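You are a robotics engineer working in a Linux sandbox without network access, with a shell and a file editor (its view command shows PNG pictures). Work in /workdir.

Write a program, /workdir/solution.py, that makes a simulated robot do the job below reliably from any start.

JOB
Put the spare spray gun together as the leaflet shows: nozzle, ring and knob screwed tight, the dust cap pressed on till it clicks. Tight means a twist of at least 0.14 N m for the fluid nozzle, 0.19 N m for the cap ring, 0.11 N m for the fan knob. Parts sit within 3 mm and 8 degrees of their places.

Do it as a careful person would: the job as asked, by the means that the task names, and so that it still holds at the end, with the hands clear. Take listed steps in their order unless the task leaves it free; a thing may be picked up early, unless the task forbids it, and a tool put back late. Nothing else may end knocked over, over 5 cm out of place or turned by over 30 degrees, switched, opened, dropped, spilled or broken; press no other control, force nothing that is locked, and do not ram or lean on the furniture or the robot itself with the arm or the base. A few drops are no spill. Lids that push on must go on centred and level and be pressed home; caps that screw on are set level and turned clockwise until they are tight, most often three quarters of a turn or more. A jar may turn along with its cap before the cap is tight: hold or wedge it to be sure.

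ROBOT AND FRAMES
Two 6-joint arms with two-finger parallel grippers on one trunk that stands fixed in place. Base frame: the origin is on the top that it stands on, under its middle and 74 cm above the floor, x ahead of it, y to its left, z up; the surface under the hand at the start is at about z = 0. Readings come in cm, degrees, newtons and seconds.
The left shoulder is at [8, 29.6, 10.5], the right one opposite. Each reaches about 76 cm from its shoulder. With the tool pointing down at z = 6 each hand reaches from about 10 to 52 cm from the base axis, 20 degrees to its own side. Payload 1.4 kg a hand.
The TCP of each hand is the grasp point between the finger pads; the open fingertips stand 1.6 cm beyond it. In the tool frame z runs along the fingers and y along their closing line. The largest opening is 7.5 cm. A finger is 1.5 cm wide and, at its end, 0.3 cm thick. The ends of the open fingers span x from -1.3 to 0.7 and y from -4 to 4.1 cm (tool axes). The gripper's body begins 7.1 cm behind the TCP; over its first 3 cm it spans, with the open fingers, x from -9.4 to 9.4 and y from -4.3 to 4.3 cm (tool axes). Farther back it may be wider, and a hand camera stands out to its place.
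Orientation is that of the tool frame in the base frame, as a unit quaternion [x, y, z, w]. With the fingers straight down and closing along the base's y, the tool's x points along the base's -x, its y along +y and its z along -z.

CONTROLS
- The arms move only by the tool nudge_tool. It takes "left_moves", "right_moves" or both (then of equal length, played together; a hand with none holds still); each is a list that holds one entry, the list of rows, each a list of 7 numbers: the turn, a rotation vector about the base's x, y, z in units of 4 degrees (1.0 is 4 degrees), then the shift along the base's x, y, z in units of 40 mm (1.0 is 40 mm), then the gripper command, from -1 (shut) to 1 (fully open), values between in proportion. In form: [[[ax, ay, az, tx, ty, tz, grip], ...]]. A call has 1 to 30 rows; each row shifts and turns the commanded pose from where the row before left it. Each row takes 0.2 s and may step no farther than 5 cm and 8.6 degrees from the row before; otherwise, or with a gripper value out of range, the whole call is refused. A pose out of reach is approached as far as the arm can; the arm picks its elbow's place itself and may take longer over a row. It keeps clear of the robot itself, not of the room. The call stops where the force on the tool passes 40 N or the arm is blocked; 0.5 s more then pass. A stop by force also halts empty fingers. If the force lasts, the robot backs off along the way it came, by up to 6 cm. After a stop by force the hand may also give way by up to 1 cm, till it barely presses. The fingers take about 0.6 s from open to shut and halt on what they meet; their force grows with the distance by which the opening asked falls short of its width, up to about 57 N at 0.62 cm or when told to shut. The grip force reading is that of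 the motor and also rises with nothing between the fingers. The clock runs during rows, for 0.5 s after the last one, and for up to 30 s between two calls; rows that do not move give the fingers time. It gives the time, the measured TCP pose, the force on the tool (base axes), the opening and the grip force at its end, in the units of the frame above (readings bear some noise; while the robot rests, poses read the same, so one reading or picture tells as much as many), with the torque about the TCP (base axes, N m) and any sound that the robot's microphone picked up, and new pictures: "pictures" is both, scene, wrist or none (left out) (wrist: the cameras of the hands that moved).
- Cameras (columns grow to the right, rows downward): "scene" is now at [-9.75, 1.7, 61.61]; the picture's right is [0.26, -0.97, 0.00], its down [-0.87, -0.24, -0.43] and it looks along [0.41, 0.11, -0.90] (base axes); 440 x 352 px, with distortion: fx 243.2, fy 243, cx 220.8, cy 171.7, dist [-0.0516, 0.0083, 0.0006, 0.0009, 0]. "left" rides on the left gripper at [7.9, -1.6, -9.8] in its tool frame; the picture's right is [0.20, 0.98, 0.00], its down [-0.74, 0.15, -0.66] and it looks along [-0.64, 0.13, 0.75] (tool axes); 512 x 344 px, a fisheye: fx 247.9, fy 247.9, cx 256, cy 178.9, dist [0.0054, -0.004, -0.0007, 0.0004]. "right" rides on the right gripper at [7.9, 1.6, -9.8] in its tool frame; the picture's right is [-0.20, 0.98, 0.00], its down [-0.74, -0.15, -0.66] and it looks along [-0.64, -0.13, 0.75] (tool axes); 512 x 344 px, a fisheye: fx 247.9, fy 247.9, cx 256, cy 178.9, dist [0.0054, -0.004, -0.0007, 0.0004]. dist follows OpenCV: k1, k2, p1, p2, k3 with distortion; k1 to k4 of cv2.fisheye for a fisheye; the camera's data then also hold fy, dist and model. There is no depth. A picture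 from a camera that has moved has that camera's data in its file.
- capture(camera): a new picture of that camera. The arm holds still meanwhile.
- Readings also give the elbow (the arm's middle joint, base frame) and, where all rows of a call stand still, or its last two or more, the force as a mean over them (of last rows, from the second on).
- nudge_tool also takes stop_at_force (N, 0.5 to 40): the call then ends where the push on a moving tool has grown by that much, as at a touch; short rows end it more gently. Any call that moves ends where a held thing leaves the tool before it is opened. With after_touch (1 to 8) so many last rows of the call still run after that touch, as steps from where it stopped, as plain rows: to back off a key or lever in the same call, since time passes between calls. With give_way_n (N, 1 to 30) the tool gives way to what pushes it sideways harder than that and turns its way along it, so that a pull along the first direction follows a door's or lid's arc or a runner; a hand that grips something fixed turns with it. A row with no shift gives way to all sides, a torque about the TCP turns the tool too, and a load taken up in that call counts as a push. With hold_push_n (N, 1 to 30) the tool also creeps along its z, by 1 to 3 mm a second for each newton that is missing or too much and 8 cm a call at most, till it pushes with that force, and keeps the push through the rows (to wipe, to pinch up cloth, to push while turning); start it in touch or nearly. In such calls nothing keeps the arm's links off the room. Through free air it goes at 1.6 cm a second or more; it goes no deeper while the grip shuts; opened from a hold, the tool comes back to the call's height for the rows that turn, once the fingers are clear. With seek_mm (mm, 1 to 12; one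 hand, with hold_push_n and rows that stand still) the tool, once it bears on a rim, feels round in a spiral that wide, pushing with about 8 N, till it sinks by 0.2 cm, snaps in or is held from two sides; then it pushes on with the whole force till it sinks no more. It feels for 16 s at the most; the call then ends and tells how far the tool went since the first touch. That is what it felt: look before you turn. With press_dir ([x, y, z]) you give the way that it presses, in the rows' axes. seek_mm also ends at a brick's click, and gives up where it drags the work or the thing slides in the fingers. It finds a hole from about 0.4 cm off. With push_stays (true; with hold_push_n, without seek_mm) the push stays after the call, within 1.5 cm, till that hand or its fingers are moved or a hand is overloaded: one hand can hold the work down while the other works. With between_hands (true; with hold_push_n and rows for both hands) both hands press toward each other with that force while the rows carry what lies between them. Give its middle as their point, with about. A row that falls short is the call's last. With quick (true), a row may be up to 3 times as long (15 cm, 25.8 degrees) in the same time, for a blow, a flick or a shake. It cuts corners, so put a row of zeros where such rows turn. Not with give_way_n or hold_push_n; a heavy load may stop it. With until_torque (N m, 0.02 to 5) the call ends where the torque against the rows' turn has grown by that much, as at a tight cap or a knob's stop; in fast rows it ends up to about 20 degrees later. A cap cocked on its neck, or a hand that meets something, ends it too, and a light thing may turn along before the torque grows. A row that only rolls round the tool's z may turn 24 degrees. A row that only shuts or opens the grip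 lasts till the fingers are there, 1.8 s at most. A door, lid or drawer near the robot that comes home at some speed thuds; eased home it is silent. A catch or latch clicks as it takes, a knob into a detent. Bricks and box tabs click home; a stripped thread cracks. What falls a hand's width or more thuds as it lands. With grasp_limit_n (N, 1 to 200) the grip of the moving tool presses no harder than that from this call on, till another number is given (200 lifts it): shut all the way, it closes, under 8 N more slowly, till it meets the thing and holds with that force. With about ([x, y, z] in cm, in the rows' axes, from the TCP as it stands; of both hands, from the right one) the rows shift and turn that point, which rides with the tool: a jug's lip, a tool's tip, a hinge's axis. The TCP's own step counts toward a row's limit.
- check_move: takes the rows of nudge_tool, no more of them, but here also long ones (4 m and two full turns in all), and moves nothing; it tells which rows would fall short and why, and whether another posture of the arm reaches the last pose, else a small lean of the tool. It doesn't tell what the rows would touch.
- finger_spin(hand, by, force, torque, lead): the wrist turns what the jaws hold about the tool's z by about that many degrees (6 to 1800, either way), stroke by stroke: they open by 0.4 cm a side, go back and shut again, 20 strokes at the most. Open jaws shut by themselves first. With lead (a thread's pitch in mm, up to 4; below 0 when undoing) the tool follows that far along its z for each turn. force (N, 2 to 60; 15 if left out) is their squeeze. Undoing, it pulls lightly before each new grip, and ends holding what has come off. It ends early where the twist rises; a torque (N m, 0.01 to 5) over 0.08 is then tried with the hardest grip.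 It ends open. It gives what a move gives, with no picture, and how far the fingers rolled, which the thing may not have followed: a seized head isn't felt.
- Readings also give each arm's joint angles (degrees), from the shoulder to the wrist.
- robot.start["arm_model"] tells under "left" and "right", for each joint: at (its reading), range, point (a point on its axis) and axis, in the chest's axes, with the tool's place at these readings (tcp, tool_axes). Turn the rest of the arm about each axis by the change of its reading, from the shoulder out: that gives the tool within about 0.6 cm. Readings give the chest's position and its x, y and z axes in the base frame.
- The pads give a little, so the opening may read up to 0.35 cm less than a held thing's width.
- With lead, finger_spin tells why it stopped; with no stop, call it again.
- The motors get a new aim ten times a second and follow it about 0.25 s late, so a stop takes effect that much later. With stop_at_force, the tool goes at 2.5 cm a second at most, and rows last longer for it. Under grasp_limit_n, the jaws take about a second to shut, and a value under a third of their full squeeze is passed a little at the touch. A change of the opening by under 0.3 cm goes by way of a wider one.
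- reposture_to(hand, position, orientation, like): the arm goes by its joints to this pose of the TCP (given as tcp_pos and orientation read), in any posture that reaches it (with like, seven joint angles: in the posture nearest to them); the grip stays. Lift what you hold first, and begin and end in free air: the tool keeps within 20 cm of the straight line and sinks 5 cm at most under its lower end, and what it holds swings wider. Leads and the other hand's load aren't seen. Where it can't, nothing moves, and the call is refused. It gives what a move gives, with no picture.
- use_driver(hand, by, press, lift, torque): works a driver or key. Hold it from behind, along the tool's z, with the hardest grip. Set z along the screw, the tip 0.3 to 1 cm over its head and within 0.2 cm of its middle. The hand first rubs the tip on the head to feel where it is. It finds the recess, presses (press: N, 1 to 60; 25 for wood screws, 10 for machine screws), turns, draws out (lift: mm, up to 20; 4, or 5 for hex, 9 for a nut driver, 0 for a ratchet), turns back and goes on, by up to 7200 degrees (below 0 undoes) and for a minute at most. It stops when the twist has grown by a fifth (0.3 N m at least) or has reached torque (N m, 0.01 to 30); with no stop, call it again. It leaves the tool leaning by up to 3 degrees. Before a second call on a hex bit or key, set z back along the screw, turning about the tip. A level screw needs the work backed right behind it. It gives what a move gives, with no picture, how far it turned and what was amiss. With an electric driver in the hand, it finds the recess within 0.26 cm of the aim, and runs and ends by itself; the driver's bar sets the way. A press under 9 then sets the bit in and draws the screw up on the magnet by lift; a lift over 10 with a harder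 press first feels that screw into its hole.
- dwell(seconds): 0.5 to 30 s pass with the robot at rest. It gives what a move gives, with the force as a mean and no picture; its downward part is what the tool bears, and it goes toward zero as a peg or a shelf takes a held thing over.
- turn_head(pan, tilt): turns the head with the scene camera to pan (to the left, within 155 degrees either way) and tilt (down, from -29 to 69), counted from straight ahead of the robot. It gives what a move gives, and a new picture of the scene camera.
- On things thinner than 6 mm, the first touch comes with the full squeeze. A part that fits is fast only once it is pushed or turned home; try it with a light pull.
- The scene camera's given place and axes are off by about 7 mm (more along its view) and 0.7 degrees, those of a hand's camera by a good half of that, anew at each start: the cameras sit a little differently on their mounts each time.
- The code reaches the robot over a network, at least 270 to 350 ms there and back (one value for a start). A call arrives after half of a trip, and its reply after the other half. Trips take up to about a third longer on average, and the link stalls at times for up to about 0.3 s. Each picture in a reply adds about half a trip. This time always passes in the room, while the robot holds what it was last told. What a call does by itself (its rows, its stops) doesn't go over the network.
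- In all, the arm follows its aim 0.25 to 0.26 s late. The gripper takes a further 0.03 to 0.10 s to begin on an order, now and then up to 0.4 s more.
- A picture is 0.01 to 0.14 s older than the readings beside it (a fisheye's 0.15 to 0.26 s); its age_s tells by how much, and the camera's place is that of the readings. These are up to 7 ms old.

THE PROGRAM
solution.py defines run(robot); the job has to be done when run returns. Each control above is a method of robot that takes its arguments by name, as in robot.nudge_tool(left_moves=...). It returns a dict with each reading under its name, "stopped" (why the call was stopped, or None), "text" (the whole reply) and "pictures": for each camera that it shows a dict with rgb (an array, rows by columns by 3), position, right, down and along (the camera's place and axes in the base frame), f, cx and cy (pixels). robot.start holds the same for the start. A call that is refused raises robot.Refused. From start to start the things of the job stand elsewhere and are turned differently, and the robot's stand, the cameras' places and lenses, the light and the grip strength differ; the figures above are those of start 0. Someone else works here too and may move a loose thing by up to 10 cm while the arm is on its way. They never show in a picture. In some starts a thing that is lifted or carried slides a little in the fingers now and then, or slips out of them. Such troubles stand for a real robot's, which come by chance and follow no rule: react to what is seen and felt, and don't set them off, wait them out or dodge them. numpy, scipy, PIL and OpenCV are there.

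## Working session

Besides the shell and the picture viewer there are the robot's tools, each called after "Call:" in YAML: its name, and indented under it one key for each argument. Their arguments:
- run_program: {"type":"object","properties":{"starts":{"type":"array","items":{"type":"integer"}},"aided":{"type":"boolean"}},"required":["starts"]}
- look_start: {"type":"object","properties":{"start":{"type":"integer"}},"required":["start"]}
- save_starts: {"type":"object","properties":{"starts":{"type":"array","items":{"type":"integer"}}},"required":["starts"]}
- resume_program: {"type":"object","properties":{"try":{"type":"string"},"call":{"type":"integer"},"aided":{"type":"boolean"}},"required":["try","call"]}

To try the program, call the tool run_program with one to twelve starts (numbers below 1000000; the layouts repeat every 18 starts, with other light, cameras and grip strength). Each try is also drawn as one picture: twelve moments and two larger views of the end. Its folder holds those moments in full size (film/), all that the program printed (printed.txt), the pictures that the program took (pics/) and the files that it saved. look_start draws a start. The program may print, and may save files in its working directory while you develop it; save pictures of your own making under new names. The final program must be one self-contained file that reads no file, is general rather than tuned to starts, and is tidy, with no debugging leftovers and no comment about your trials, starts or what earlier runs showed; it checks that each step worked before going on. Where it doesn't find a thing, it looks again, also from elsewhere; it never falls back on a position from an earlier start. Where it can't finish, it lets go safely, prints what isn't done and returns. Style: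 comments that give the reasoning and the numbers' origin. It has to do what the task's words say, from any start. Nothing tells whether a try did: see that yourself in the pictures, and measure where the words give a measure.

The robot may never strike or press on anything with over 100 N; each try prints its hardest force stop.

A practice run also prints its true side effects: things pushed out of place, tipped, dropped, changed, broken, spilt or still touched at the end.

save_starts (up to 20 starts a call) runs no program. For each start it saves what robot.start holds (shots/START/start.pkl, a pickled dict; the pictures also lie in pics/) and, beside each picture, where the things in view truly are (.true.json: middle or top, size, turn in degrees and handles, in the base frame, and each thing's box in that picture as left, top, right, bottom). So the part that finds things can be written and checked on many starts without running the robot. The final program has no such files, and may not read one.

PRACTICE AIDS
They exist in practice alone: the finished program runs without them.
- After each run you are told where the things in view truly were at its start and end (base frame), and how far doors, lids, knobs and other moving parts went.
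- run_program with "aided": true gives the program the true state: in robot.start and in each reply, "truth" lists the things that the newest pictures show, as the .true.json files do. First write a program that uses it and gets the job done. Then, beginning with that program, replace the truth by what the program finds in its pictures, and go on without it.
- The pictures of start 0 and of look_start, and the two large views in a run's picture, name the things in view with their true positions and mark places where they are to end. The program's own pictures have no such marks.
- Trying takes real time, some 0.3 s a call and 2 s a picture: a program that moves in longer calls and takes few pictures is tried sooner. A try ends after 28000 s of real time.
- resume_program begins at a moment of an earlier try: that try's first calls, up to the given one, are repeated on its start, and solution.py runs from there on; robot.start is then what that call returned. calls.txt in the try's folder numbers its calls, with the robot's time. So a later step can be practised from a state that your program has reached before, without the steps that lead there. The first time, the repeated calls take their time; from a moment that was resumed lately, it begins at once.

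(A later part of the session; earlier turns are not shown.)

Call:
run_program:
  starts: [152,153,154,155,156,157,158,159,160,161,163,164]

```text
start 152: the program ran to its end; ended at 1051 s after 433 calls; force stops 0; side effects: none; picture: runs/047_start152/film.png
truly, at the start (base frame, cm): air baffle middle [21.7, 29.1, 2.2], turned -71.0 degrees; nozzle seal middle [23.7, 23.2, 2.0], turned -71.0 degrees; air cap middle [38.1, 6.9, 1.8], turned 170.0 degrees; fluid nozzle middle [11.2, 12.0, 1.1], turned 57.0 degrees; cap ring middle [33.8, -15.4, 1.4], turned 92.0 degrees; dust cap middle [11.5, -3.8, 1.7], turned 8.0 degrees; fan knob middle [24.7, -13.9, 1.1], turned -108.0 degrees; peg board middle [22.7, 26.3, 1.2], turned -71.0 degrees; leaflet middle [56.7, 2.4, 13.3], turned -93.0 degrees; sealed lacquer tin middle [65.5, -49.0, 3.9], turned -130.0 degrees; painted swatch middle [66.5, 56.0, 0.9], turned -65.0 degrees
truly, at the end (base frame, cm): air baffle middle [25.5, 4.0, 15.6], turned 142.0 degrees; air cap middle [25.5, 4.0, 17.8], turned -88.0 degrees; fluid nozzle middle [25.5, 4.0, 17.5], turned 8.0 degrees; cap ring middle [25.5, 4.0, 15.4], turned 130.0 degrees; dust cap middle [25.5, 4.0, 18.6], turned -49.0 degrees; fan knob middle [25.5, -2.6, 13.1], turned -123.0 degrees; peg board middle [22.7, 26.3, 1.2], turned -71.0 degrees
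the air baffle is on
the nozzle seal is on
the fluid nozzle is on
the air cap is on
the cap ring is on
the dust cap is on
the fan knob is on
the gun is put together

start 153: the program ran to its end; ended at 1085 s after 440 calls; force stops 0; side effects: none; picture: runs/047_start153/film.png
truly, at the start (base frame, cm): air baffle middle [31.7, 29.1, 2.2], turned -85.0 degrees; nozzle seal middle [32.2, 23.0, 2.0], turned -85.0 degrees; air cap middle [14.9, -7.1, 1.8], turned 108.0 degrees; fluid nozzle middle [35.4, 14.1, 1.1], turned 22.0 degrees; cap ring middle [24.2, -33.6, 1.4], turned 94.0 degrees; dust cap middle [22.9, 16.4, 1.7], turned 128.0 degrees; fan knob middle [47.8, -15.6, 1.1], turned -136.0 degrees; peg board middle [32.0, 26.1, 1.2], turned -85.0 degrees; leaflet middle [54.2, 15.3, 13.3], turned -88.0 degrees; sealed lacquer tin middle [65.5, -49.0, 3.9], turned -130.0 degrees; painted swatch middle [66.5, 56.0, 0.9], turned -65.0 degrees
truly, at the end (base frame, cm): cap ring middle [25.5, 4.0, 15.4], turned 178.0 degrees; dust cap middle [25.5, 4.0, 18.6], turned 153.0 degrees; fan knob middle [25.5, -2.6, 13.1], turned -100.0 degrees; peg board middle [32.0, 26.1, 1.2], turned -85.0 degrees; leaflet middle [54.2, 15.3, 13.3], turned -88.0 degrees
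the air baffle is on
the nozzle seal is on
the fluid nozzle is on
the air cap is on
the cap ring is on
the dust cap is on
the fan knob is on
the gun is put together

start 154: the program ran to its end; ended at 1062 s after 449 calls; force stops 0; side effects: none; picture: runs/047_start154/film.png
truly, at the start (base frame, cm): air baffle middle [16.5, 4.4, 2.2], turned -81.0 degrees; nozzle seal middle [17.5, -1.8, 2.0], turned -81.0 degrees; air cap middle [26.0, -29.0, 1.8], turned 40.0 degrees; fluid nozzle middle [35.0, -25.4, 1.1], turned -128.0 degrees; cap ring middle [37.7, -7.0, 1.4], turned 74.0 degrees; dust cap middle [50.1, -23.6, 1.7], turned -51.0 degrees; fan knob middle [30.1, -1.3, 1.1], turned -44.0 degrees; painted swatch middle [21.6, 51.3, 0.9], turned -20.0 degrees; leaflet middle [54.4, 0.4, 13.3], turned -51.0 degrees; peg board middle [17.0, 1.4, 1.2], turned -81.0 degrees
truly, at the end (base frame, cm): cap ring middle [29.3, -14.5, 15.4], turned 167.0 degrees; dust cap middle [29.3, -14.5, 18.6], turned -39.0 degrees; fan knob middle [34.0, -19.2, 13.1], turned -58.0 degrees; painted swatch middle [21.6, 51.3, 0.9], turned -20.0 degrees
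the air baffle is on
the nozzle seal is on
the fluid nozzle is on
the air cap is on
the cap ring is on
the dust cap is on
the fan knob is on
the gun is put together

start 155: the program ran to its end; ended at 749 s after 333 calls; force stops 0; side effects: none; picture: runs/047_start155/film.png
truly, at the start (base frame, cm): air baffle middle [33.5, 18.1, 2.2], turned -83.0 degrees; nozzle seal middle [34.2, 12.0, 2.0], turned -83.0 degrees; air cap middle [14.7, 7.0, 1.8], turned -77.0 degrees; fluid nozzle middle [17.5, -5.9, 1.1], turned 20.0 degrees; cap ring middle [27.4, -21.5, 1.4], turned 104.0 degrees; fan knob middle [16.6, -23.2, 1.1], turned 137.0 degrees; peg board middle [33.9, 15.2, 1.2], turned -83.0 degrees; leaflet middle [56.5, 7.9, 13.3], turned -94.0 degrees; sealed lacquer tin middle [65.5, -49.0, 3.9], turned -130.0 degrees; painted swatch middle [66.5, 56.0, 0.9], turned -65.0 degrees
truly, at the end (base frame, cm): air baffle middle [25.5, 3.9, 15.6], turned -87.0 degrees; air cap middle [25.5, 4.0, 17.8], turned -91.0 degrees; fluid nozzle middle [25.5, 4.0, 17.5], turned 9.0 degrees; cap ring middle [25.5, 4.0, 15.4], turned -162.0 degrees; dust cap middle [13.7, -30.3, 1.7], turned -126.0 degrees; fan knob middle [16.6, -23.2, 1.1], turned 137.0 degrees; peg board middle [33.9, 15.2, 1.2], turned -84.0 degrees; leaflet middle [56.5, 7.9, 13.3], turned -94.0 degrees
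the air baffle is on
the nozzle seal is on
the fluid nozzle is on
the air cap is on
the cap ring is on
the dust cap is not where it was seen
the dust cap seems to lie where no hand can grip it
the dust cap seems to lie where no hand can grip it
the dust cap seems to lie where no hand can grip it
the dust cap seems to lie where no hand can grip it
the dust cap seems to lie where no hand can grip it
the dust cap seems to lie where no hand can grip it
the dust cap seems to lie where no hand can grip it
the dust cap seems to lie where no hand can grip it
the dust cap seems to lie where no hand can grip it
the dust cap seems to lie where no hand can grip it
the dust cap seems to lie where no hand can grip it
the dust cap seems to lie where no hand can grip it
the dust cap seems to lie where no hand can grip it
the dust cap seems to lie where no hand can grip it
the dust cap seems to lie where no hand can grip it
not done: dust cap, fan knob

start 156: the program ran to its end; ended at 969 s after 389 calls; force stops 0; side effects: none; picture: runs/047_start156/film.png
truly, at the start (base frame, cm): air baffle middle [36.0, 33.8, 2.2], turned -87.0 degrees; nozzle seal middle [36.3, 27.6, 2.0], turned -87.0 degrees; air cap middle [10.7, -14.8, 1.8], turned 115.0 degrees; fluid nozzle middle [26.0, 4.3, 1.1], turned 13.0 degrees; cap ring middle [9.5, -5.0, 1.4], turned -133.0 degrees; dust cap middle [16.7, 11.2, 1.7], turned 97.0 degrees; fan knob middle [31.4, 0.5, 1.1], turned -40.0 degrees; peg board middle [36.2, 30.8, 1.2], turned -87.0 degrees; leaflet middle [61.3, 6.4, 13.3], turned -72.0 degrees; sealed lacquer tin middle [70.5, -39.0, 3.9], turned -130.0 degrees
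truly, at the end (base frame, cm): cap ring middle [30.5, 14.0, 15.4], turned 18.0 degrees; dust cap middle [30.5, 14.0, 18.6], turned 92.0 degrees; fan knob middle [30.5, 7.4, 13.1], turned -86.0 degrees; peg board middle [36.1, 30.7, 1.2], turned -88.0 degrees
the air baffle is on
the nozzle seal is on
the fluid nozzle is on
the air cap is on
the cap ring is on
the dust cap is on
the fan knob is on
the gun is put together

start 157: the program ran to its end; ended at 1039 s after 413 calls; force stops 0; side effects: none; picture: runs/047_start157/film.png
truly, at the start (base frame, cm): air baffle middle [18.7, 22.6, 2.2], turned -101.0 degrees; air cap middle [37.4, 18.0, 1.8], turned -176.0 degrees; fluid nozzle middle [34.9, 29.4, 1.1], turned 41.0 degrees; cap ring middle [13.9, -1.5, 1.4], turned 165.0 degrees; dust cap middle [21.8, -30.5, 1.7], turned 150.0 degrees; fan knob middle [22.0, 3.4, 1.1], turned -123.0 degrees; leaflet middle [58.9, 20.4, 13.3], turned -82.0 degrees; peg board middle [18.2, 19.7, 1.2], turned -101.0 degrees; sealed lacquer tin middle [70.5, -44.0, 3.9], turned -130.0 degrees
truly, at the end (base frame, cm): cap ring middle [30.5, 9.0, 15.4], turned -170.0 degrees; dust cap middle [30.5, 9.0, 18.6], turned -79.0 degrees; fan knob middle [30.5, 2.4, 13.1], turned -105.0 degrees; peg board middle [18.2, 19.7, 1.2], turned -101.0 degrees; leaflet middle [58.9, 20.4, 13.3], turned -82.0 degrees
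the air baffle is on
the nozzle seal is on
the fluid nozzle is on
the air cap is on
the cap ring is on
the dust cap is on
the fan knob is on
the gun is put together

start 158: the program ran to its end; ended at 1091 s after 441 calls; force stops 0; side effects: none; picture: runs/047_start158/film.png
truly, at the start (base frame, cm): air baffle middle [21.2, 38.1, 2.2], turned -122.0 degrees; air cap middle [31.8, -24.9, 1.8], turned -149.0 degrees; fluid nozzle middle [21.6, 2.9, 1.1], turned 97.0 degrees; cap ring middle [14.7, -4.7, 1.4], turned 160.0 degrees; dust cap middle [33.9, 7.8, 1.7], turned 91.0 degrees; fan knob middle [28.5, 28.4, 1.1], turned -122.0 degrees; leaflet middle [53.5, 22.7, 13.3], turned -88.0 degrees; peg board middle [19.6, 35.6, 1.2], turned -122.0 degrees; sealed lacquer tin middle [65.5, -39.0, 3.9], turned -130.0 degrees
truly, at the end (base frame, cm): cap ring middle [25.5, 14.0, 15.4], turned -166.0 degrees; dust cap middle [25.5, 14.0, 18.6], turned 34.0 degrees; fan knob middle [25.5, 7.4, 13.1], turned 174.0 degrees; peg board middle [19.6, 35.6, 1.2], turned -122.0 degrees; leaflet middle [53.5, 22.7, 13.3], turned -88.0 degrees
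the air baffle is on
the nozzle seal is on
the fluid nozzle is on
the air cap caught 1.4 cm over its place
the air cap is on
the cap ring is not where it was seen
the cap ring is on
the dust cap is on
the fan knob is on
the gun is put together

start 159: the program ran to its end; ended at 1021 s after 418 calls; force stops 0; side effects: none; picture: runs/047_start159/film.png
truly, at the start (base frame, cm): air baffle middle [16.9, 21.7, 2.2], turned -66.0 degrees; nozzle seal middle [19.4, 16.0, 2.0], turned -66.0 degrees; air cap middle [27.3, -13.9, 1.8], turned -136.0 degrees; fluid nozzle middle [37.2, 34.5, 1.1], turned 14.0 degrees; cap ring middle [28.7, -26.6, 1.4], turned -143.0 degrees; dust cap middle [18.9, 3.1, 1.7], turned 70.0 degrees; fan knob middle [36.3, -12.6, 1.1], turned -99.0 degrees; peg board middle [18.1, 18.9, 1.2], turned -66.0 degrees; leaflet middle [56.6, -3.9, 13.3], turned -92.0 degrees; sealed lacquer tin middle [65.5, -49.0, 3.9], turned -130.0 degrees; painted swatch middle [66.5, 56.0, 0.9], turned -65.0 degrees
truly, at the end (base frame, cm): air baffle middle [25.5, 4.0, 15.6], turned -180.0 degrees; air cap middle [25.5, 4.0, 17.8], turned -92.0 degrees; fluid nozzle middle [25.5, 4.0, 17.5], turned -50.0 degrees; cap ring middle [25.5, 4.0, 15.4], turned -140.0 degrees; dust cap middle [25.5, 4.0, 18.6], turned 140.0 degrees; fan knob middle [25.5, -2.6, 13.1], turned -33.0 degrees; peg board middle [18.1, 18.9, 1.2], turned -66.0 degrees
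the air baffle is on
the nozzle seal is on
the fluid nozzle is not where it was seen
the fluid nozzle is on
the air cap is on
the cap ring is on
the dust cap is on
the fan knob is on
the gun is put together

start 160: the program ran to its end; ended at 1074 s after 554 calls; force stops 0; side effects: none; picture: runs/047_start160/film.png
truly, at the start (base frame, cm): air baffle middle [31.3, 46.8, 2.2], turned -89.0 degrees; nozzle seal middle [31.4, 40.6, 2.0], turned -89.0 degrees; air cap middle [25.3, 3.4, 1.8], turned 55.0 degrees; fluid nozzle middle [22.3, 30.3, 1.1], turned -130.0 degrees; cap ring middle [21.3, -15.4, 1.4], turned -179.0 degrees; dust cap middle [37.6, 9.6, 1.7], turned 38.0 degrees; fan knob middle [45.8, 6.6, 1.1], turned 12.0 degrees; leaflet middle [57.1, 31.9, 13.3], turned -93.0 degrees; peg board middle [31.4, 43.8, 1.2], turned -89.0 degrees; sealed lacquer tin middle [70.5, -34.0, 3.9], turned -130.0 degrees
truly, at the end (base frame, cm): cap ring middle [30.5, 19.0, 15.4], turned -148.0 degrees; dust cap middle [30.5, 19.0, 18.6], turned 13.0 degrees; fan knob middle [-0.9, 17.5, 1.1], turned -168.0 degrees; peg board middle [31.2, 44.0, 1.2], turned -90.0 degrees; leaflet middle [57.1, 31.9, 13.3], turned -93.0 degrees
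the air baffle is on
the nozzle seal is on
the fluid nozzle is on
the air cap is on
the cap ring is on
the dust cap is on
the fingers closed to 0.0 cm on the fan knob
the fingers closed to 0.0 cm on the fan knob
the fingers closed to 0.0 cm on the fan knob
the fingers closed to 0.0 cm on the fan knob
the fingers closed to 0.7 cm on the fan knob
the fingers closed to 0.0 cm on the fan knob
the fingers closed to 0.0 cm on the fan knob
the fingers closed to 0.0 cm on the fan knob
the fingers closed to 0.0 cm on the fan knob
the fingers closed to 0.0 cm on the fan knob
the fingers closed to 0.1 cm on the fan knob
the fingers closed to 0.0 cm on the fan knob
the fingers closed to 0.0 cm on the fan knob
the fingers closed to 0.0 cm on the fan knob
the fingers closed to 0.1 cm on the fan knob
the fingers closed to 0.0 cm on the fan knob
not done: fan knob

start 161: the program ran to its end; ended at 1091 s after 476 calls; force stops 0; side effects: none; picture: runs/047_start161/film.png
truly, at the start (base frame, cm): air baffle middle [14.4, -6.9, 2.2], turned -69.0 degrees; nozzle seal middle [16.6, -12.7, 2.0], turned -69.0 degrees; fluid nozzle middle [48.0, -14.3, 1.1], turned -151.0 degrees; cap ring middle [43.6, -34.7, 1.4], turned -113.0 degrees; dust cap middle [52.1, -35.9, 1.7], turned 129.0 degrees; fan knob middle [35.0, -32.5, 1.1], turned 115.0 degrees; painted swatch middle [28.6, 44.2, 0.9], turned -20.0 degrees; peg board middle [15.5, -9.7, 1.2], turned -69.0 degrees; leaflet middle [60.3, 0.2, 13.3], turned -51.0 degrees
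truly, at the end (base frame, cm): fluid nozzle middle [36.4, -21.6, 17.5], turned -163.0 degrees; cap ring middle [36.4, -21.6, 15.4], turned 179.0 degrees; dust cap middle [36.4, -21.6, 18.6], turned 121.0 degrees; fan knob middle [41.1, -26.2, 13.1], turned 152.0 degrees; painted swatch middle [28.6, 44.2, 0.9], turned -20.0 degrees; peg board middle [15.4, -9.7, 1.2], turned -69.0 degrees
the air baffle is on
the nozzle seal is on
the fluid nozzle is on
the air cap is on
the cap ring is on
the dust cap is on
the fan knob is on
the gun is put together

start 163: the program ran to its end; ended at 960 s after 409 calls; force stops 0; side effects: none; picture: runs/047_start163/film.png
truly, at the start (base frame, cm): air baffle middle [29.5, 30.0, 2.2], turned -59.0 degrees; nozzle seal middle [32.8, 24.7, 2.0], turned -59.0 degrees; air cap middle [27.6, -23.4, 1.8], turned -117.0 degrees; fluid nozzle middle [21.2, 32.0, 1.1], turned 136.0 degrees; cap ring middle [41.8, 4.2, 1.4], turned -16.0 degrees; dust cap middle [11.6, -11.5, 1.7], turned 149.0 degrees; fan knob middle [44.7, 22.4, 1.1], turned -168.0 degrees; peg board middle [31.1, 27.4, 1.2], turned -59.0 degrees; leaflet middle [61.0, 13.1, 13.3], turned -87.0 degrees; sealed lacquer tin middle [70.5, -44.0, 3.9], turned -130.0 degrees
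truly, at the end (base frame, cm): cap ring middle [30.5, 9.0, 15.4], turned 60.0 degrees; dust cap middle [30.5, 9.0, 18.6], turned -159.0 degrees; fan knob middle [30.5, 2.4, 13.1], turned 139.0 degrees; peg board middle [31.1, 27.4, 1.2], turned -59.0 degrees; leaflet middle [61.0, 13.1, 13.3], turned -87.0 degrees
the air baffle is on
the nozzle seal is on
the fluid nozzle is on
the air cap is on
the cap ring is on
the dust cap is on
the fan knob is on
the gun is put together

start 164: the program ran to its end; ended at 1081 s after 463 calls; force stops 0; side effects: none; picture: runs/047_start164/film.png
truly, at the start (base frame, cm): air baffle middle [26.6, 21.1, 2.2], turned -90.0 degrees; nozzle seal middle [26.6, 14.9, 2.0], turned -90.0 degrees; air cap middle [20.2, 6.2, 1.8], turned 96.0 degrees; fluid nozzle middle [40.3, 1.3, 1.1], turned 143.0 degrees; cap ring middle [35.7, -15.1, 1.4], turned -46.0 degrees; dust cap middle [42.0, -33.6, 1.7], turned 75.0 degrees; fan knob middle [40.2, 11.3, 1.1], turned -102.0 degrees; peg board middle [26.6, 18.1, 1.2], turned -90.0 degrees; leaflet middle [61.2, -6.1, 13.3], turned -104.0 degrees; sealed lacquer tin middle [70.5, -49.0, 3.9], turned -130.0 degrees; painted swatch middle [71.5, 56.0, 0.9], turned -65.0 degrees
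truly, at the end (base frame, cm): air baffle middle [30.6, 4.0, 15.6], turned -80.0 degrees; air cap middle [30.5, 4.0, 17.8], turned 90.0 degrees; fluid nozzle middle [30.5, 4.0, 17.5], turned 53.0 degrees; cap ring middle [30.5, 4.0, 15.4], turned -17.0 degrees; dust cap middle [30.5, 4.0, 18.6], turned 113.0 degrees; fan knob middle [30.5, -2.6, 13.1], turned -157.0 degrees; peg board middle [26.6, 18.2, 1.2], turned -90.0 degrees
the air baffle is on
the nozzle seal is on
there is less room round the fluid nozzle than it seemed
the fluid nozzle is on
the air cap is on
the cap ring is on
the dust cap is on
the fan knob is on
the gun is put together
```

View /workdir/runs/047_start155/film.png

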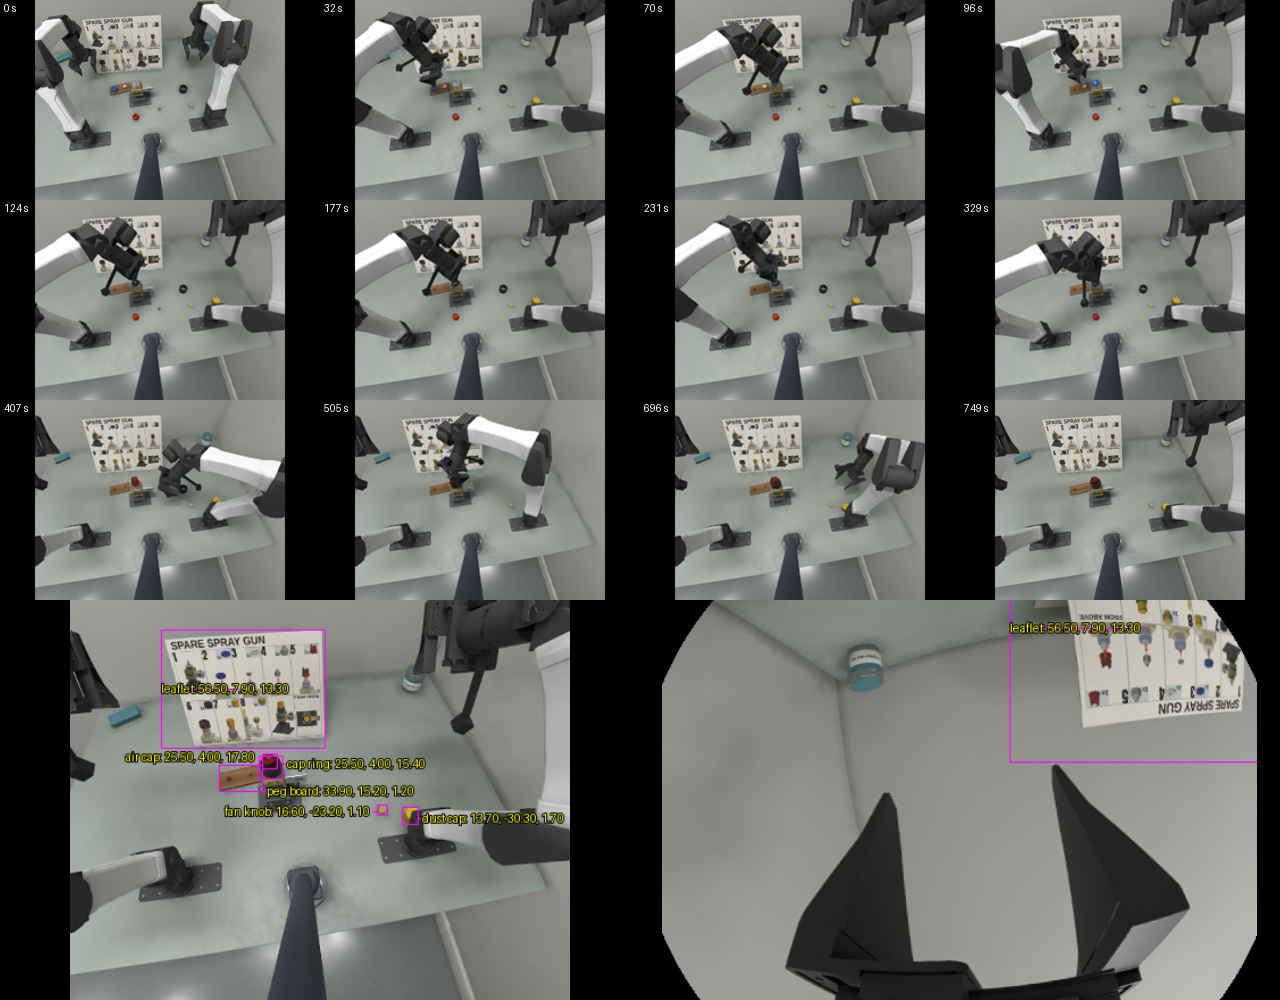

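View /workdir/runs/047_start160/film.png

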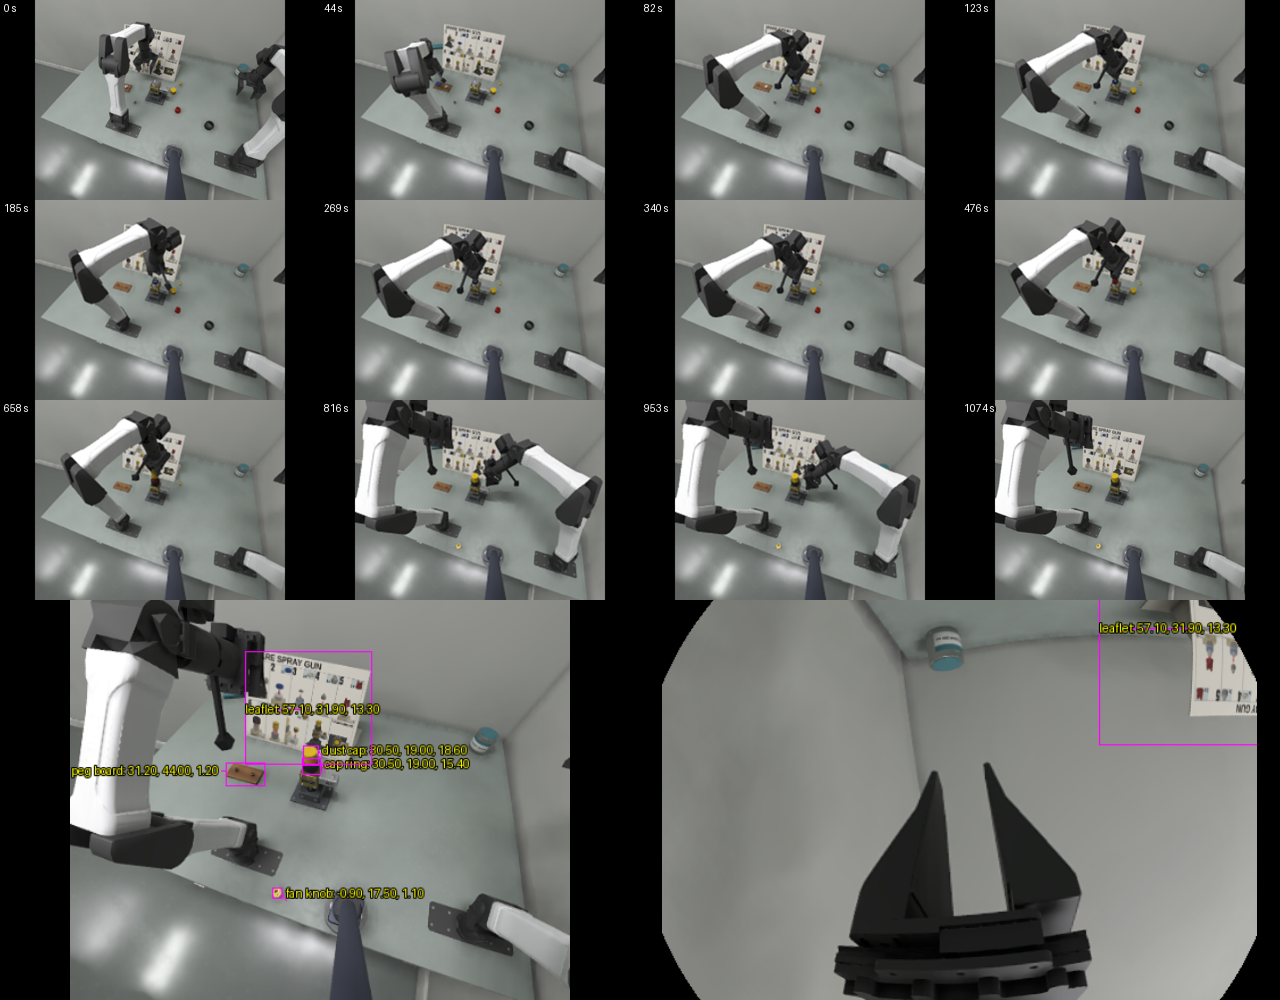

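```bash
cd /workdir; cat src/i_cell.py
```

```text
# ---------------------------------------------------------------- seeing the workplace

GUN_PIVOT = 13 * Z
FIXTURES = "gun", "booth", "leaflet", "stand"
STAND = [lathe([(5, 0), (5, 3)], "stand", 12, (-0.5, 0)), lathe([(2.5, 0), (2.5, 25)], "stand", 12, (-1.5, 0)),
         *(block((1.5, 10.5), (y - 11, y + 11), (0, 0.4), "stand") for y in (-30, 30))]
# The head's pole stands between the arms and leans back. The robot keeps out of a box 6 cm high round the pole's
# foot and round each arm's base plate, as check_move shows.
STAND_ROOM = [pillar(3.5, (0, 25), (-1.5, 0)), pillar(6, (25, 70), (-5, 0)), box((-6, 4.5), (-5.5, 5.5), (0, 6)),
              *(box((2, 10), (y - 10.7, y + 10.7), (0, 6)) for y in (-30, 30))]


def vantages(arm):
    """Poses all over an arm's reach from which its camera looks at the table."""
    return [pose(arm.chain.base + turn(Z * out) @ X * reach + Z * height, hand_axes(out + aside, pitch))
            for out in np.sign(arm.chain.base[1]) * np.arange(-100, 51, 25) for reach in (20, 30, 40)
            for aside in (-70, 0, 70) for height, pitch in ((8, -15), (13, 10), (24, 25))]


class Cell:
    """The robot with all that it knows of the workplace."""

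    def __init__(self, robot):
        self.robot, self.room, self.calibration = robot, Room(), Calibration()
        self.sounds = []                    # the clicks and pops heard since the last part was brought to the gun
        left, right = (Arm(robot, side, self.room, self.calibration, self.sounds) for side in ("left", "right"))
        self.arms, left.other, right.other = (left, right), right, left
        self.room.put("stand", STAND_ROOM)
        self.leaflet_from_gun = None        # the leaflet's pose, with its place counted from the gun's
        self.leeway = 0.0                   # by how much (cm) a hand may cut into the leaflet's place, as it was seen
        self.places, self.sure = {}, {}     # the poses of the loose parts, and the scores with which they were seen
        self.fitted = {}                    # the poses, in the gun's frame, of the parts that are on it
        self.done = []                      # those of them that are finished
        self.missed_at = {part: [] for part in PARTS}
        # The heights at which each part may rest, and its leans; they grow when it is missed or falls.
        self.levels, self.leans = {part: [part.peg] for part in PARTS}, {part: [0] for part in PARTS}
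        self.doubted = set()

    @property
    def gun(self):
        return on_table(*self.calibration.x[:3])

    @property
    def leaflet(self):
        """The head's camera errs much alike on the gun and on the leaflet, so what corrects one corrects the other."""
        return shifted(self.leaflet_from_gun, self.gun[:3, 3])

    # -- keeping track

    def note_gun(self):
        self.room.put("gun", GUN_ROOM, self.gun)
        self.room.put("booth", BOOTH_ROOM, self.gun)
        self.room.put("leaflet", LEAFLET_ROOM, self.leaflet @ pose(Y * self.leeway))
        self.room.put("berth", LEAFLET_BERTH, self.leaflet)

    def note(self, part, T, score=1.0):
        self.places[part], self.sure[part] = T, score
        self.room.put(part.name, part.room, T)
        if all(washer in self.places and self.places[washer][2, 3] > washer.peg - 0.4 for washer in (BAFFLE, SEAL)):
            a, b = self.places[BAFFLE][:3, 3], self.places[SEAL][:3, 3]
            if flat_distance(a, b) < 9:
                self.room.put("board", BOARD_ROOM, on_table(*(a + b)[:2] / 2, bearing(b - a)))

    def forget(self, part):
        self.places.pop(part, None)
        self.room.things.pop(part.name, None)

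    def miss(self, part, spot, fallen=False):
        """The part is not where it was thought to be."""
        self.forget(part)
        self.missed_at[part] = [*([] if fallen else self.missed_at[part][-2:]), spot]
        self.levels[part] = sorted({0, *self.levels[part]}, reverse=True)
        if fallen or any(self.leans[part]):
            self.doubt(part)

    def doubt(self, part):
        """From now on the part may lie in any way, on the table, on the board or on its peg."""
        self.levels[part], self.leans[part] = sorted({0, BOARD_TOP, part.peg}, reverse=True), part.falls()
        self.doubted.add(part)

    def trust(self, part):
        """From now on the part is taken to lie as it was noted."""
        T = self.places[part]
        self.levels[part] = [min(self.levels[part], key=lambda z: abs(z - part.lowest(T)))]
        self.leans[part] = [min(part.falls(), key=lambda lean: abs(lean - lean_of(T)))]
        self.doubted.discard(part)

    def set_fitted(self, part, T):
        """Enters a part's pose on the gun; None takes it off."""
        self.fitted = {other: place for other, place in {**self.fitted, part: T}.items() if place is not None}
        self.room.put("stack", [(place @ other.room[0][0], *other.room[0][1:]) for other, place in self.fitted.items()],
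                      self.gun)

    # -- pictures

    def robot_mask(self, picture, camera, arms):
        """The pixels that these arms may hide."""
        mask = np.zeros(picture.rgb.shape[:2], np.uint8)
        for arm in arms:
            for middles, radii in arm.balls(arm.q[None]):
                seen = apply(inv(camera), middles[0])
                sizes = (1.25 * radii + 0.7) * picture.f[0] / np.linalg.norm(seen, axis=1)
                for pixel, size, depth in zip(picture.project(seen), sizes, seen[:, 2]):
                    if depth > 3:
                        cv2.circle(mask, tuple(pixel.astype(int)), int(size * 1.15), 1, -1)
        return mask > 0

    def find_fixtures(self, picture):
        """Finds the leaflet and the gun in a picture of the scene camera; the calibration begins anew from them.

        Right fits score over 0.55 and 0.85, wrong ones up to 0.4 and 0.75."""
        hidden = self.robot_mask(picture, picture.T, self.arms)
        likeness, leaflet = find_leaflet(picture, picture.T, hidden)
        support, gun = find_gun(picture, picture.T, hidden | covered(picture, inv(picture.T) @ leaflet, [LEAFLET]))
        if likeness < 0.5 or support < 0.78:
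            raise Setback(f"the {'leaflet' if likeness < 0.5 else 'gun'} was not found")
        self.leaflet_from_gun = shifted(leaflet, -gun[:3, 3])
        self.calibration.begin(gun)
        self.note_gun()

    def scenery(self, arm, *without):
        """What may hide something from this hand's camera, as (pieces, pose in the camera's frame)."""
        view = inv(arm.camera)
        things = {"hand": (fingers(round(arm.gap, 1)), inv(arm.mount)), "gun": (GUN, view @ self.gun)}
        things.update({part: (part.pieces, view @ T) for part, T in self.places.items()})
        things.update({part: (part.pieces, view @ self.gun @ T) for part, T in self.fitted.items()})
        if arm.part:
            things[arm.part] = arm.part.pieces, inv(arm.mount) @ arm.held
        return [thing for name, thing in things.items() if name not in without]

    def fixtures(self, view):
        return [(GUN, view @ self.gun), ([LEAFLET], view @ self.leaflet), (STAND, view)]

    def view(self, picture, arm=None):
        """A picture of the scene camera, or of this arm's, with all masked that is known to be no loose part."""
        camera = arm.camera if arm else picture.T
        view = inv(camera)
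        scenery = self.fixtures(view) + [(part.pieces, view @ self.gun @ T) for part, T in self.fitted.items()]
        scenery += [(fingers(round(arm.gap, 1)), inv(arm.mount))] if arm else []
        hidden = self.robot_mask(picture, camera, [arm.other] if arm else self.arms)
        for pieces, T in scenery:
            hidden |= covered(picture, T, pieces, 3 if arm else 2)
        return View(picture, camera, scenery, hidden)

    def spots_for(self, part, spots):
        """Which spots are taken neither by a fixture nor by another part that was seen well."""
        taken = [other.name for other in self.places if other is not part and self.sure[other] > 0.7]
        skip = [name for name in self.room.things if name not in (*FIXTURES, *taken)]
        return self.room.distance(spots * (1, 1, 0), ["table", *skip]) > 0.5

    def sight_fingers(self, arm, picture):
        """The blades' outline tells how the camera sits on the hand."""
        pieces, prior, pivot = fingers(round(arm.gap, 1)), inv(arm.mount), arm.mount[:3, 3]
        dark = np.clip((90 - picture.rgb.mean(-1)) / 30, 0, 1)
        start = slide_to_edges(picture, pieces, prior, reach=20, likeness={"finger": dark})
        fit = Fit(picture, pieces, inv(arm.nominal_mount), np.full(6, 0.5), pivot=pivot, start=start, reach=8)
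        noise = 2 * fit.cov + np.diag(vec(0.04, 0.04, 0.04, 0.15, 0.15, 0.15) ** 2)
        return fit.support > 0.75 and self.calibration.update(lambda: difference(inv(arm.mount), fit.T, pivot), noise)

    def sight_gun(self, arm, picture, reach=6):
        """Fits the gun in a hand's picture, within reach (px) or else somewhat farther, and corrects the calibration.

        The finished parts count as pieces of it: from over its top, they may be all that shows."""
        def expected():
            return inv(arm.camera) @ self.gun

        gun = GUN + [solid.placed(self.fitted[part]) for part in self.done for solid in part.solids]
        others = self.scenery(arm, "gun", *self.done)
        for reach in (reach, 2 * reach + 6)[:1 + (reach < 20)]:
            start = expected()
            if reach > 8:
                start = slide_to_edges(picture, gun, start, others, reach, {"brass": gun_colours(picture)["brass"]})
                start = Fit(picture, gun, expected(), (2, 2, 2, 4, 4, 4), others, GUN_PIVOT, start, reach=9).T
            spread = vec(2, 2, 2, 4, 4, 4) if reach > 8 else vec(0.4, 0.4, 0.4, 1.2, 1.2, 1.2)
            fit = Fit(picture, gun, expected(), spread, others, GUN_PIVOT, start, reach=5)
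            noise = fit.cov + np.diag(vec(0.01, 0.01, 0.01, 0.08, 0.08, 0.08) ** 2)
            if fit.support > 0.7 and fit.count > 80 and self.calibration.update(
                    lambda: difference(expected(), fit.T, GUN_PIVOT), noise):
                self.note_gun()
                return True
        return False

    def survey(self, view, weight=1.0):
        """Notes every loose part that a view shows better than it was seen, or clearly elsewhere."""
        for part in PARTS:
            if part in self.fitted:
                continue
            score, T = view.find(part, self.levels[part], partial(self.spots_for, part), self.leans[part])
            if score < (0.55 if part is NOZZLE else 0.3):
                continue
            # Where it was missed, only a clear sight counts.
            if score * weight < 0.75 and any(flat_distance(T[:3, 3], spot) < 2.5 for spot in self.missed_at[part]):
                continue
            elsewhere = part in self.places and flat_distance(T[:3, 3], self.places[part][:3, 3]) > 3
            moved_there = elsewhere and score > 0.85 and part is not NOZZLE
            if part not in self.places or score * weight > self.sure[part] or moved_there:
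                self.note(part, T, score * weight)

    def sight_part(self, view, part, radius):
        """Fits a loose part from close by, within a radius (cm) of where it was seen last. Gives (score, pose)."""
        T = self.places[part]
        middle, lying = apply(T, part.middle), lies(T)
        level = min(self.levels[part], key=lambda z: abs(z - part.lowest(T)))
        spins = [0] if lying else range(0, part.period or 1, 30)
        expected = part.resting(T[:3, :3], vec(*middle[:2], level))
        best = view.match(part, expected, spins, min(radius, 1.3) / part.radius, True)
        if radius > 1 and best[0] < (0.5 if lying else 0.8):
            near = view.find(part, self.levels[part], lambda spots: flat_distance(spots, middle) < radius,
                             self.leans[part])
            best = max(best, near, key=lambda found: found[0])
        score, seen = best
        if score and lying and flat_distance(apply(seen, part.middle), middle) < 1.5:
            # The hand faces a lying part end on, which tells least about its direction.
            seen = shifted(T, apply(seen, part.middle) - middle)
        if score and part.two_faced and seen[:3, 2] @ T[:3, 2] < -0.5:
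            seen = part.turned_over(seen)
        return score, seen

    def sight_load(self, arm, picture):
        """Fits the part in the fingers. They fix it along their closing line, but let it slide and swivel."""
        part, closing, others = arm.part, arm.held[1, :3], self.scenery(arm, arm.part)
        axes = np.array([np.cross(closing, Z), closing, Z]).T
        spread = turned_spread(axes, (0.4, 0.05, 0.3, 0.5, 3, 8 if part is AIR_CAP else 0.5))
        known = inv(arm.mount) @ arm.held

        def fitted_from(change):
            return Fit(picture, part.pieces, moved(known, change, part.middle), spread, others, part.middle, reach=5)

        fit = fitted_from(np.zeros(6))
        changes = [np.r_[0, 0, 0, Z * spin] for spin in (-60, -30, 30, 60, 90) if part is AIR_CAP]
        if fit.support < 0.85:
            # It can slide down till it hangs by its top.
            up = (arm.tool @ arm.held)[2, :3]
            shifts = [up * z for z in np.arange(0.4, -part.height + 0.3, -0.35)]
            shifts += [np.cross(closing, up) * ahead for ahead in (-0.4, 0.4)]
            changes += [np.r_[shift, closing * swivel] for shift in shifts for swivel in (0, -14, 14)]
        other = max(map(fitted_from, changes), key=lambda fit: fit.evidence, default=fit)
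        if other.evidence > fit.evidence + 0.05 * fit.count:
            fit = other
        if fit.support < 0.6:
            return False
        # Its distance comes from its size in the picture, to about 1 mm; while it stays put, the looks are averaged.
        change = difference(known, fit.T, part.middle)
        stayed = np.linalg.norm(change[:3]) < 0.25 and np.linalg.norm(change[3:]) < 4
        arm.held = arm.mount @ moved(known, change * (0.5 if stayed else 1), part.middle)
        return True

    def sight_fitted(self, arm, picture, part):
        """The pose of a part that was put on the gun, in the gun's frame; None if it does not show there."""
        view, others = inv(arm.camera) @ self.gun, self.scenery(arm, part)
        yaw, yaw_spread = bearing(self.fitted[part][:, 0]), 8 if part.period else 0.1

        def best(starts, spread):
            return max((Fit(picture, part.pieces, view @ T, spread, others, part.middle, reach=3) for T in starts),
                       key=lambda fit: fit.evidence)

        fit = best([part.upright(z, yaw) for z in np.arange(part.seat, part.mouth + 0.3, 0.3)],
                   (0.04, 0.04, 0.3, 1.5, 1.5, yaw_spread))
        if fit.support < 0.95:
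            # It may hang cocked on a rim. That has more freedom to fit anything, so it has to fit clearly better.
            level = part.upright((part.rest + part.mouth) / 2, yaw)
            cocked = best([level @ pose(R=turn(lean)) for lean in circle(20, 0, 6)],
                          (0.3, 0.3, 0.3, 10, 10, 2 * yaw_spread))
            if cocked.evidence > fit.evidence + 0.09 * fit.count and lean_of(inv(view) @ cocked.T) > 9:
                fit = cocked
        return inv(view) @ fit.T if fit.support > 0.65 else None

    def sight_horns(self, arm, picture):
        """The air cap turns at a touch, even under the ring, so its bearing is kept up to date while it shows."""
        if AIR_CAP in self.done and DUST_CAP not in self.fitted:
            view, T = inv(arm.camera) @ self.gun, self.fitted[AIR_CAP]
            fit = Fit(picture, AIR_CAP.pieces, view @ T, (0.04, 0.04, 0.05, 0.5, 0.5, 3), self.scenery(arm, AIR_CAP),
                      AIR_CAP.middle, reach=3)
            if fit.support > 0.7:
                self.set_fitted(AIR_CAP, AIR_CAP.upright(T[2, 3], bearing((inv(view) @ fit.T)[:, 0])))

    # -- looking round

    def folded(self, arm):
        return np.abs(arm.q - FOLDED).max() < 5

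    def fold(self, arm):
        if not self.folded(arm):
            arm.travel(FOLDED)

    def head_picture(self, pan=None):
        for arm in self.arms:
            self.fold(arm)
        reply = self.robot.capture(camera="scene") if pan is None else self.robot.turn_head(pan=pan, tilt=62)
        return Picture(reply["pictures"]["scene"])

    def look_round(self, pan=None):
        """Finds the gun, the leaflet and what parts the head sees, and has the nearer hand's camera bear that out.

        Without a pan the first picture serves, so that the arms know what to keep clear of when they fold."""
        picture = Picture(self.robot.start["pictures"]["scene"]) if pan is None else self.head_picture(pan)
        self.find_fixtures(picture)
        self.survey(self.view(picture), 0.5)
        if pan is None:
            self.survey(self.view(self.head_picture()), 0.5)
        self.use(min(self.arms, key=lambda arm: flat_distance(arm.chain.base, self.gun[:3, 3])))

    def face(self, arm, spot, side, back, pitch):
        """Takes the hand so far back from a spot, turned by side from the way the arm reaches out, if it can.

        A spot that is far from this arm is faced from farther off, and more from the front."""
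        out = bearing(spot - arm.chain.base)
        tries = [(out + side * share, back + more) for more in range(0, 30, 3) for share in (1, 0.7, 0.4)]
        postures, room = arm.solve(np.array([pose(spot - turn(Z * heading) @ X * distance, hand_axes(heading, pitch))
                                             for heading, distance in tries]))
        good = (room > 3) & (arm.clearance(postures) > 3)
        if good.any():
            arm.travel(postures[good][0], margin=3)
        return good.any()

    def use(self, arm):
        """Makes an arm the working one. The first time, it looks at the gun and round it from five sides."""
        self.fold(arm.other)
        if arm.calibrated:
            return
        seen, arm.opening = 0, OPEN
        for height, *stance in ((22, 0, 11, 28), (19, 50, 9, 22), (11, 20, 16, 30), (19, -50, 9, 22),
                                (22, -15, 6, 35), (22, 30, 12, 30), (13, -30, 14, 30)):
            if seen == 5 or not self.face(arm, apply(self.gun, height * Z), *stance):
                continue
            picture = arm.picture()
            if seen < 3:
                self.sight_fingers(arm, picture)
            seen += self.sight_gun(arm, picture, (36, 16, 10)[min(seen, 2)])
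            if seen > 1:
                self.survey(self.view(picture, arm), 0.9)
        if seen < 3:
            raise Setback(f"the {arm.side} hand's camera did not find the gun")
        arm.calibrated = True

    def look_at_gun(self, arm):
        picture = arm.picture()
        self.sight_gun(arm, picture)
        self.sight_horns(arm, picture)
        return picture

    def lookouts(self, arm, poses, spots):
        """Postures for those of the poses that an arm can take, and how well (0 to 1) each shows each spot."""
        postures, room = arm.solve(np.array(poses))
        postures = postures[(room > 3) & (arm.clearance(postures, gap=OPEN) > 3)]
        lens, shows = Picture(self.robot.start["pictures"][arm.side]), []
        for camera in arm.tools(postures) @ arm.mount:
            view = inv(camera)
            seen = apply(view, spots)
            screens = [(fingers(OPEN), inv(arm.mount)), *self.fixtures(view)]
            distance = np.linalg.norm(seen, axis=1)
            in_sight = lens.inside(lens.project(seen), 25) & (first_hit(screens, unit(seen))[0] > distance)
            shows.append(in_sight * ramp(distance, 48, 22))
        return postures, np.reshape(shows, (-1, len(spots)))

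    def search(self, part):
        """Looks for a part, each time from where most shows of the spots that are still likely."""
        spots = grid((8, 59, 2.5), (-50, 51, 2.5), (1, 2))
        # Others move a thing by up to 10 cm, and most things that fall come to rest as near.
        likely = 0.02 + sum(np.exp(-(flat_distance(spots, spot) / 12) ** 4) for spot in self.missed_at[part])
        likely = likely * self.spots_for(part, spots)
        options = [(arm, *option) for arm in self.arms for option in zip(*self.lookouts(arm, vantages(arm), spots))]
        for look in range(14):
            if look == 2:
                self.survey(self.view(self.head_picture()), 0.5)
            if look == 5:
                # It may have fallen over, or have been taken for another part.
                self.doubt(part)
                self.sure, self.missed_at[part] = dict.fromkeys(self.sure, 0.5), []
            if part in self.places:
                return
            # The other arm is brought out only for a much better view.
            gains = [shows @ likely * (0.6 if self.folded(arm) else 1) for arm, _, shows in options]
            arm, posture, shows = options.pop(int(np.argmax(gains)))
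            self.use(arm)
            arm.opening = OPEN
            arm.travel(posture)
            self.survey(self.view(arm.picture(), arm), 0.9)
            likely = likely * (1 - 0.75 * shows)
        if part not in self.places:
            raise Setback(f"the {part.name} was not found")

    def examine(self, part):
        """Sees how a part lies that may have fallen. From one side it can pass for standing, so it takes three."""
        spot = apply(self.places[part], part.middle)
        poses = [on_table(*spot[:2], heading) @ pose((-back, 0, height), hand_axes(0, pitch))
                 for heading in range(0, 360, 20)
                 for back, height, pitch in ((-3, 8, -15), (0, 8, 15), (5, 9, 35), (9, 14, 25))]
        arm, postures, shows = max(((arm, *self.lookouts(arm, poses + vantages(arm), spot[None])) for arm in self.arms),
                                   key=lambda option: option[2].sum() * (0.4 if self.folded(option[0]) else 1))
        self.use(arm)
        eyes = (arm.tools(postures) @ arm.mount)[:, :3, 3] - spot
        gains, views = shows[:, 0] / np.linalg.norm(eyes, axis=1) * CHANCE.uniform(0.85, 1, len(eyes)), []
        while len(views) < 3 and gains.any():
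            best = gains.argmax()
            gains *= ramp(np.linalg.norm(unit(eyes) - unit(eyes[best]), axis=1), 0.2, 0.9)
            arm.opening = OPEN
            arm.travel(postures[best])
            views.append(self.view(arm.picture(), arm))
        score, T = likeliest_lie(part, views, self.levels[part], self.leans[part], spot)
        if score < 0.3:
            self.miss(part, spot)
            raise Setback(f"the {part.name} is not where it seemed to lie")
        self.note(part, T, score)
        self.trust(part)
```

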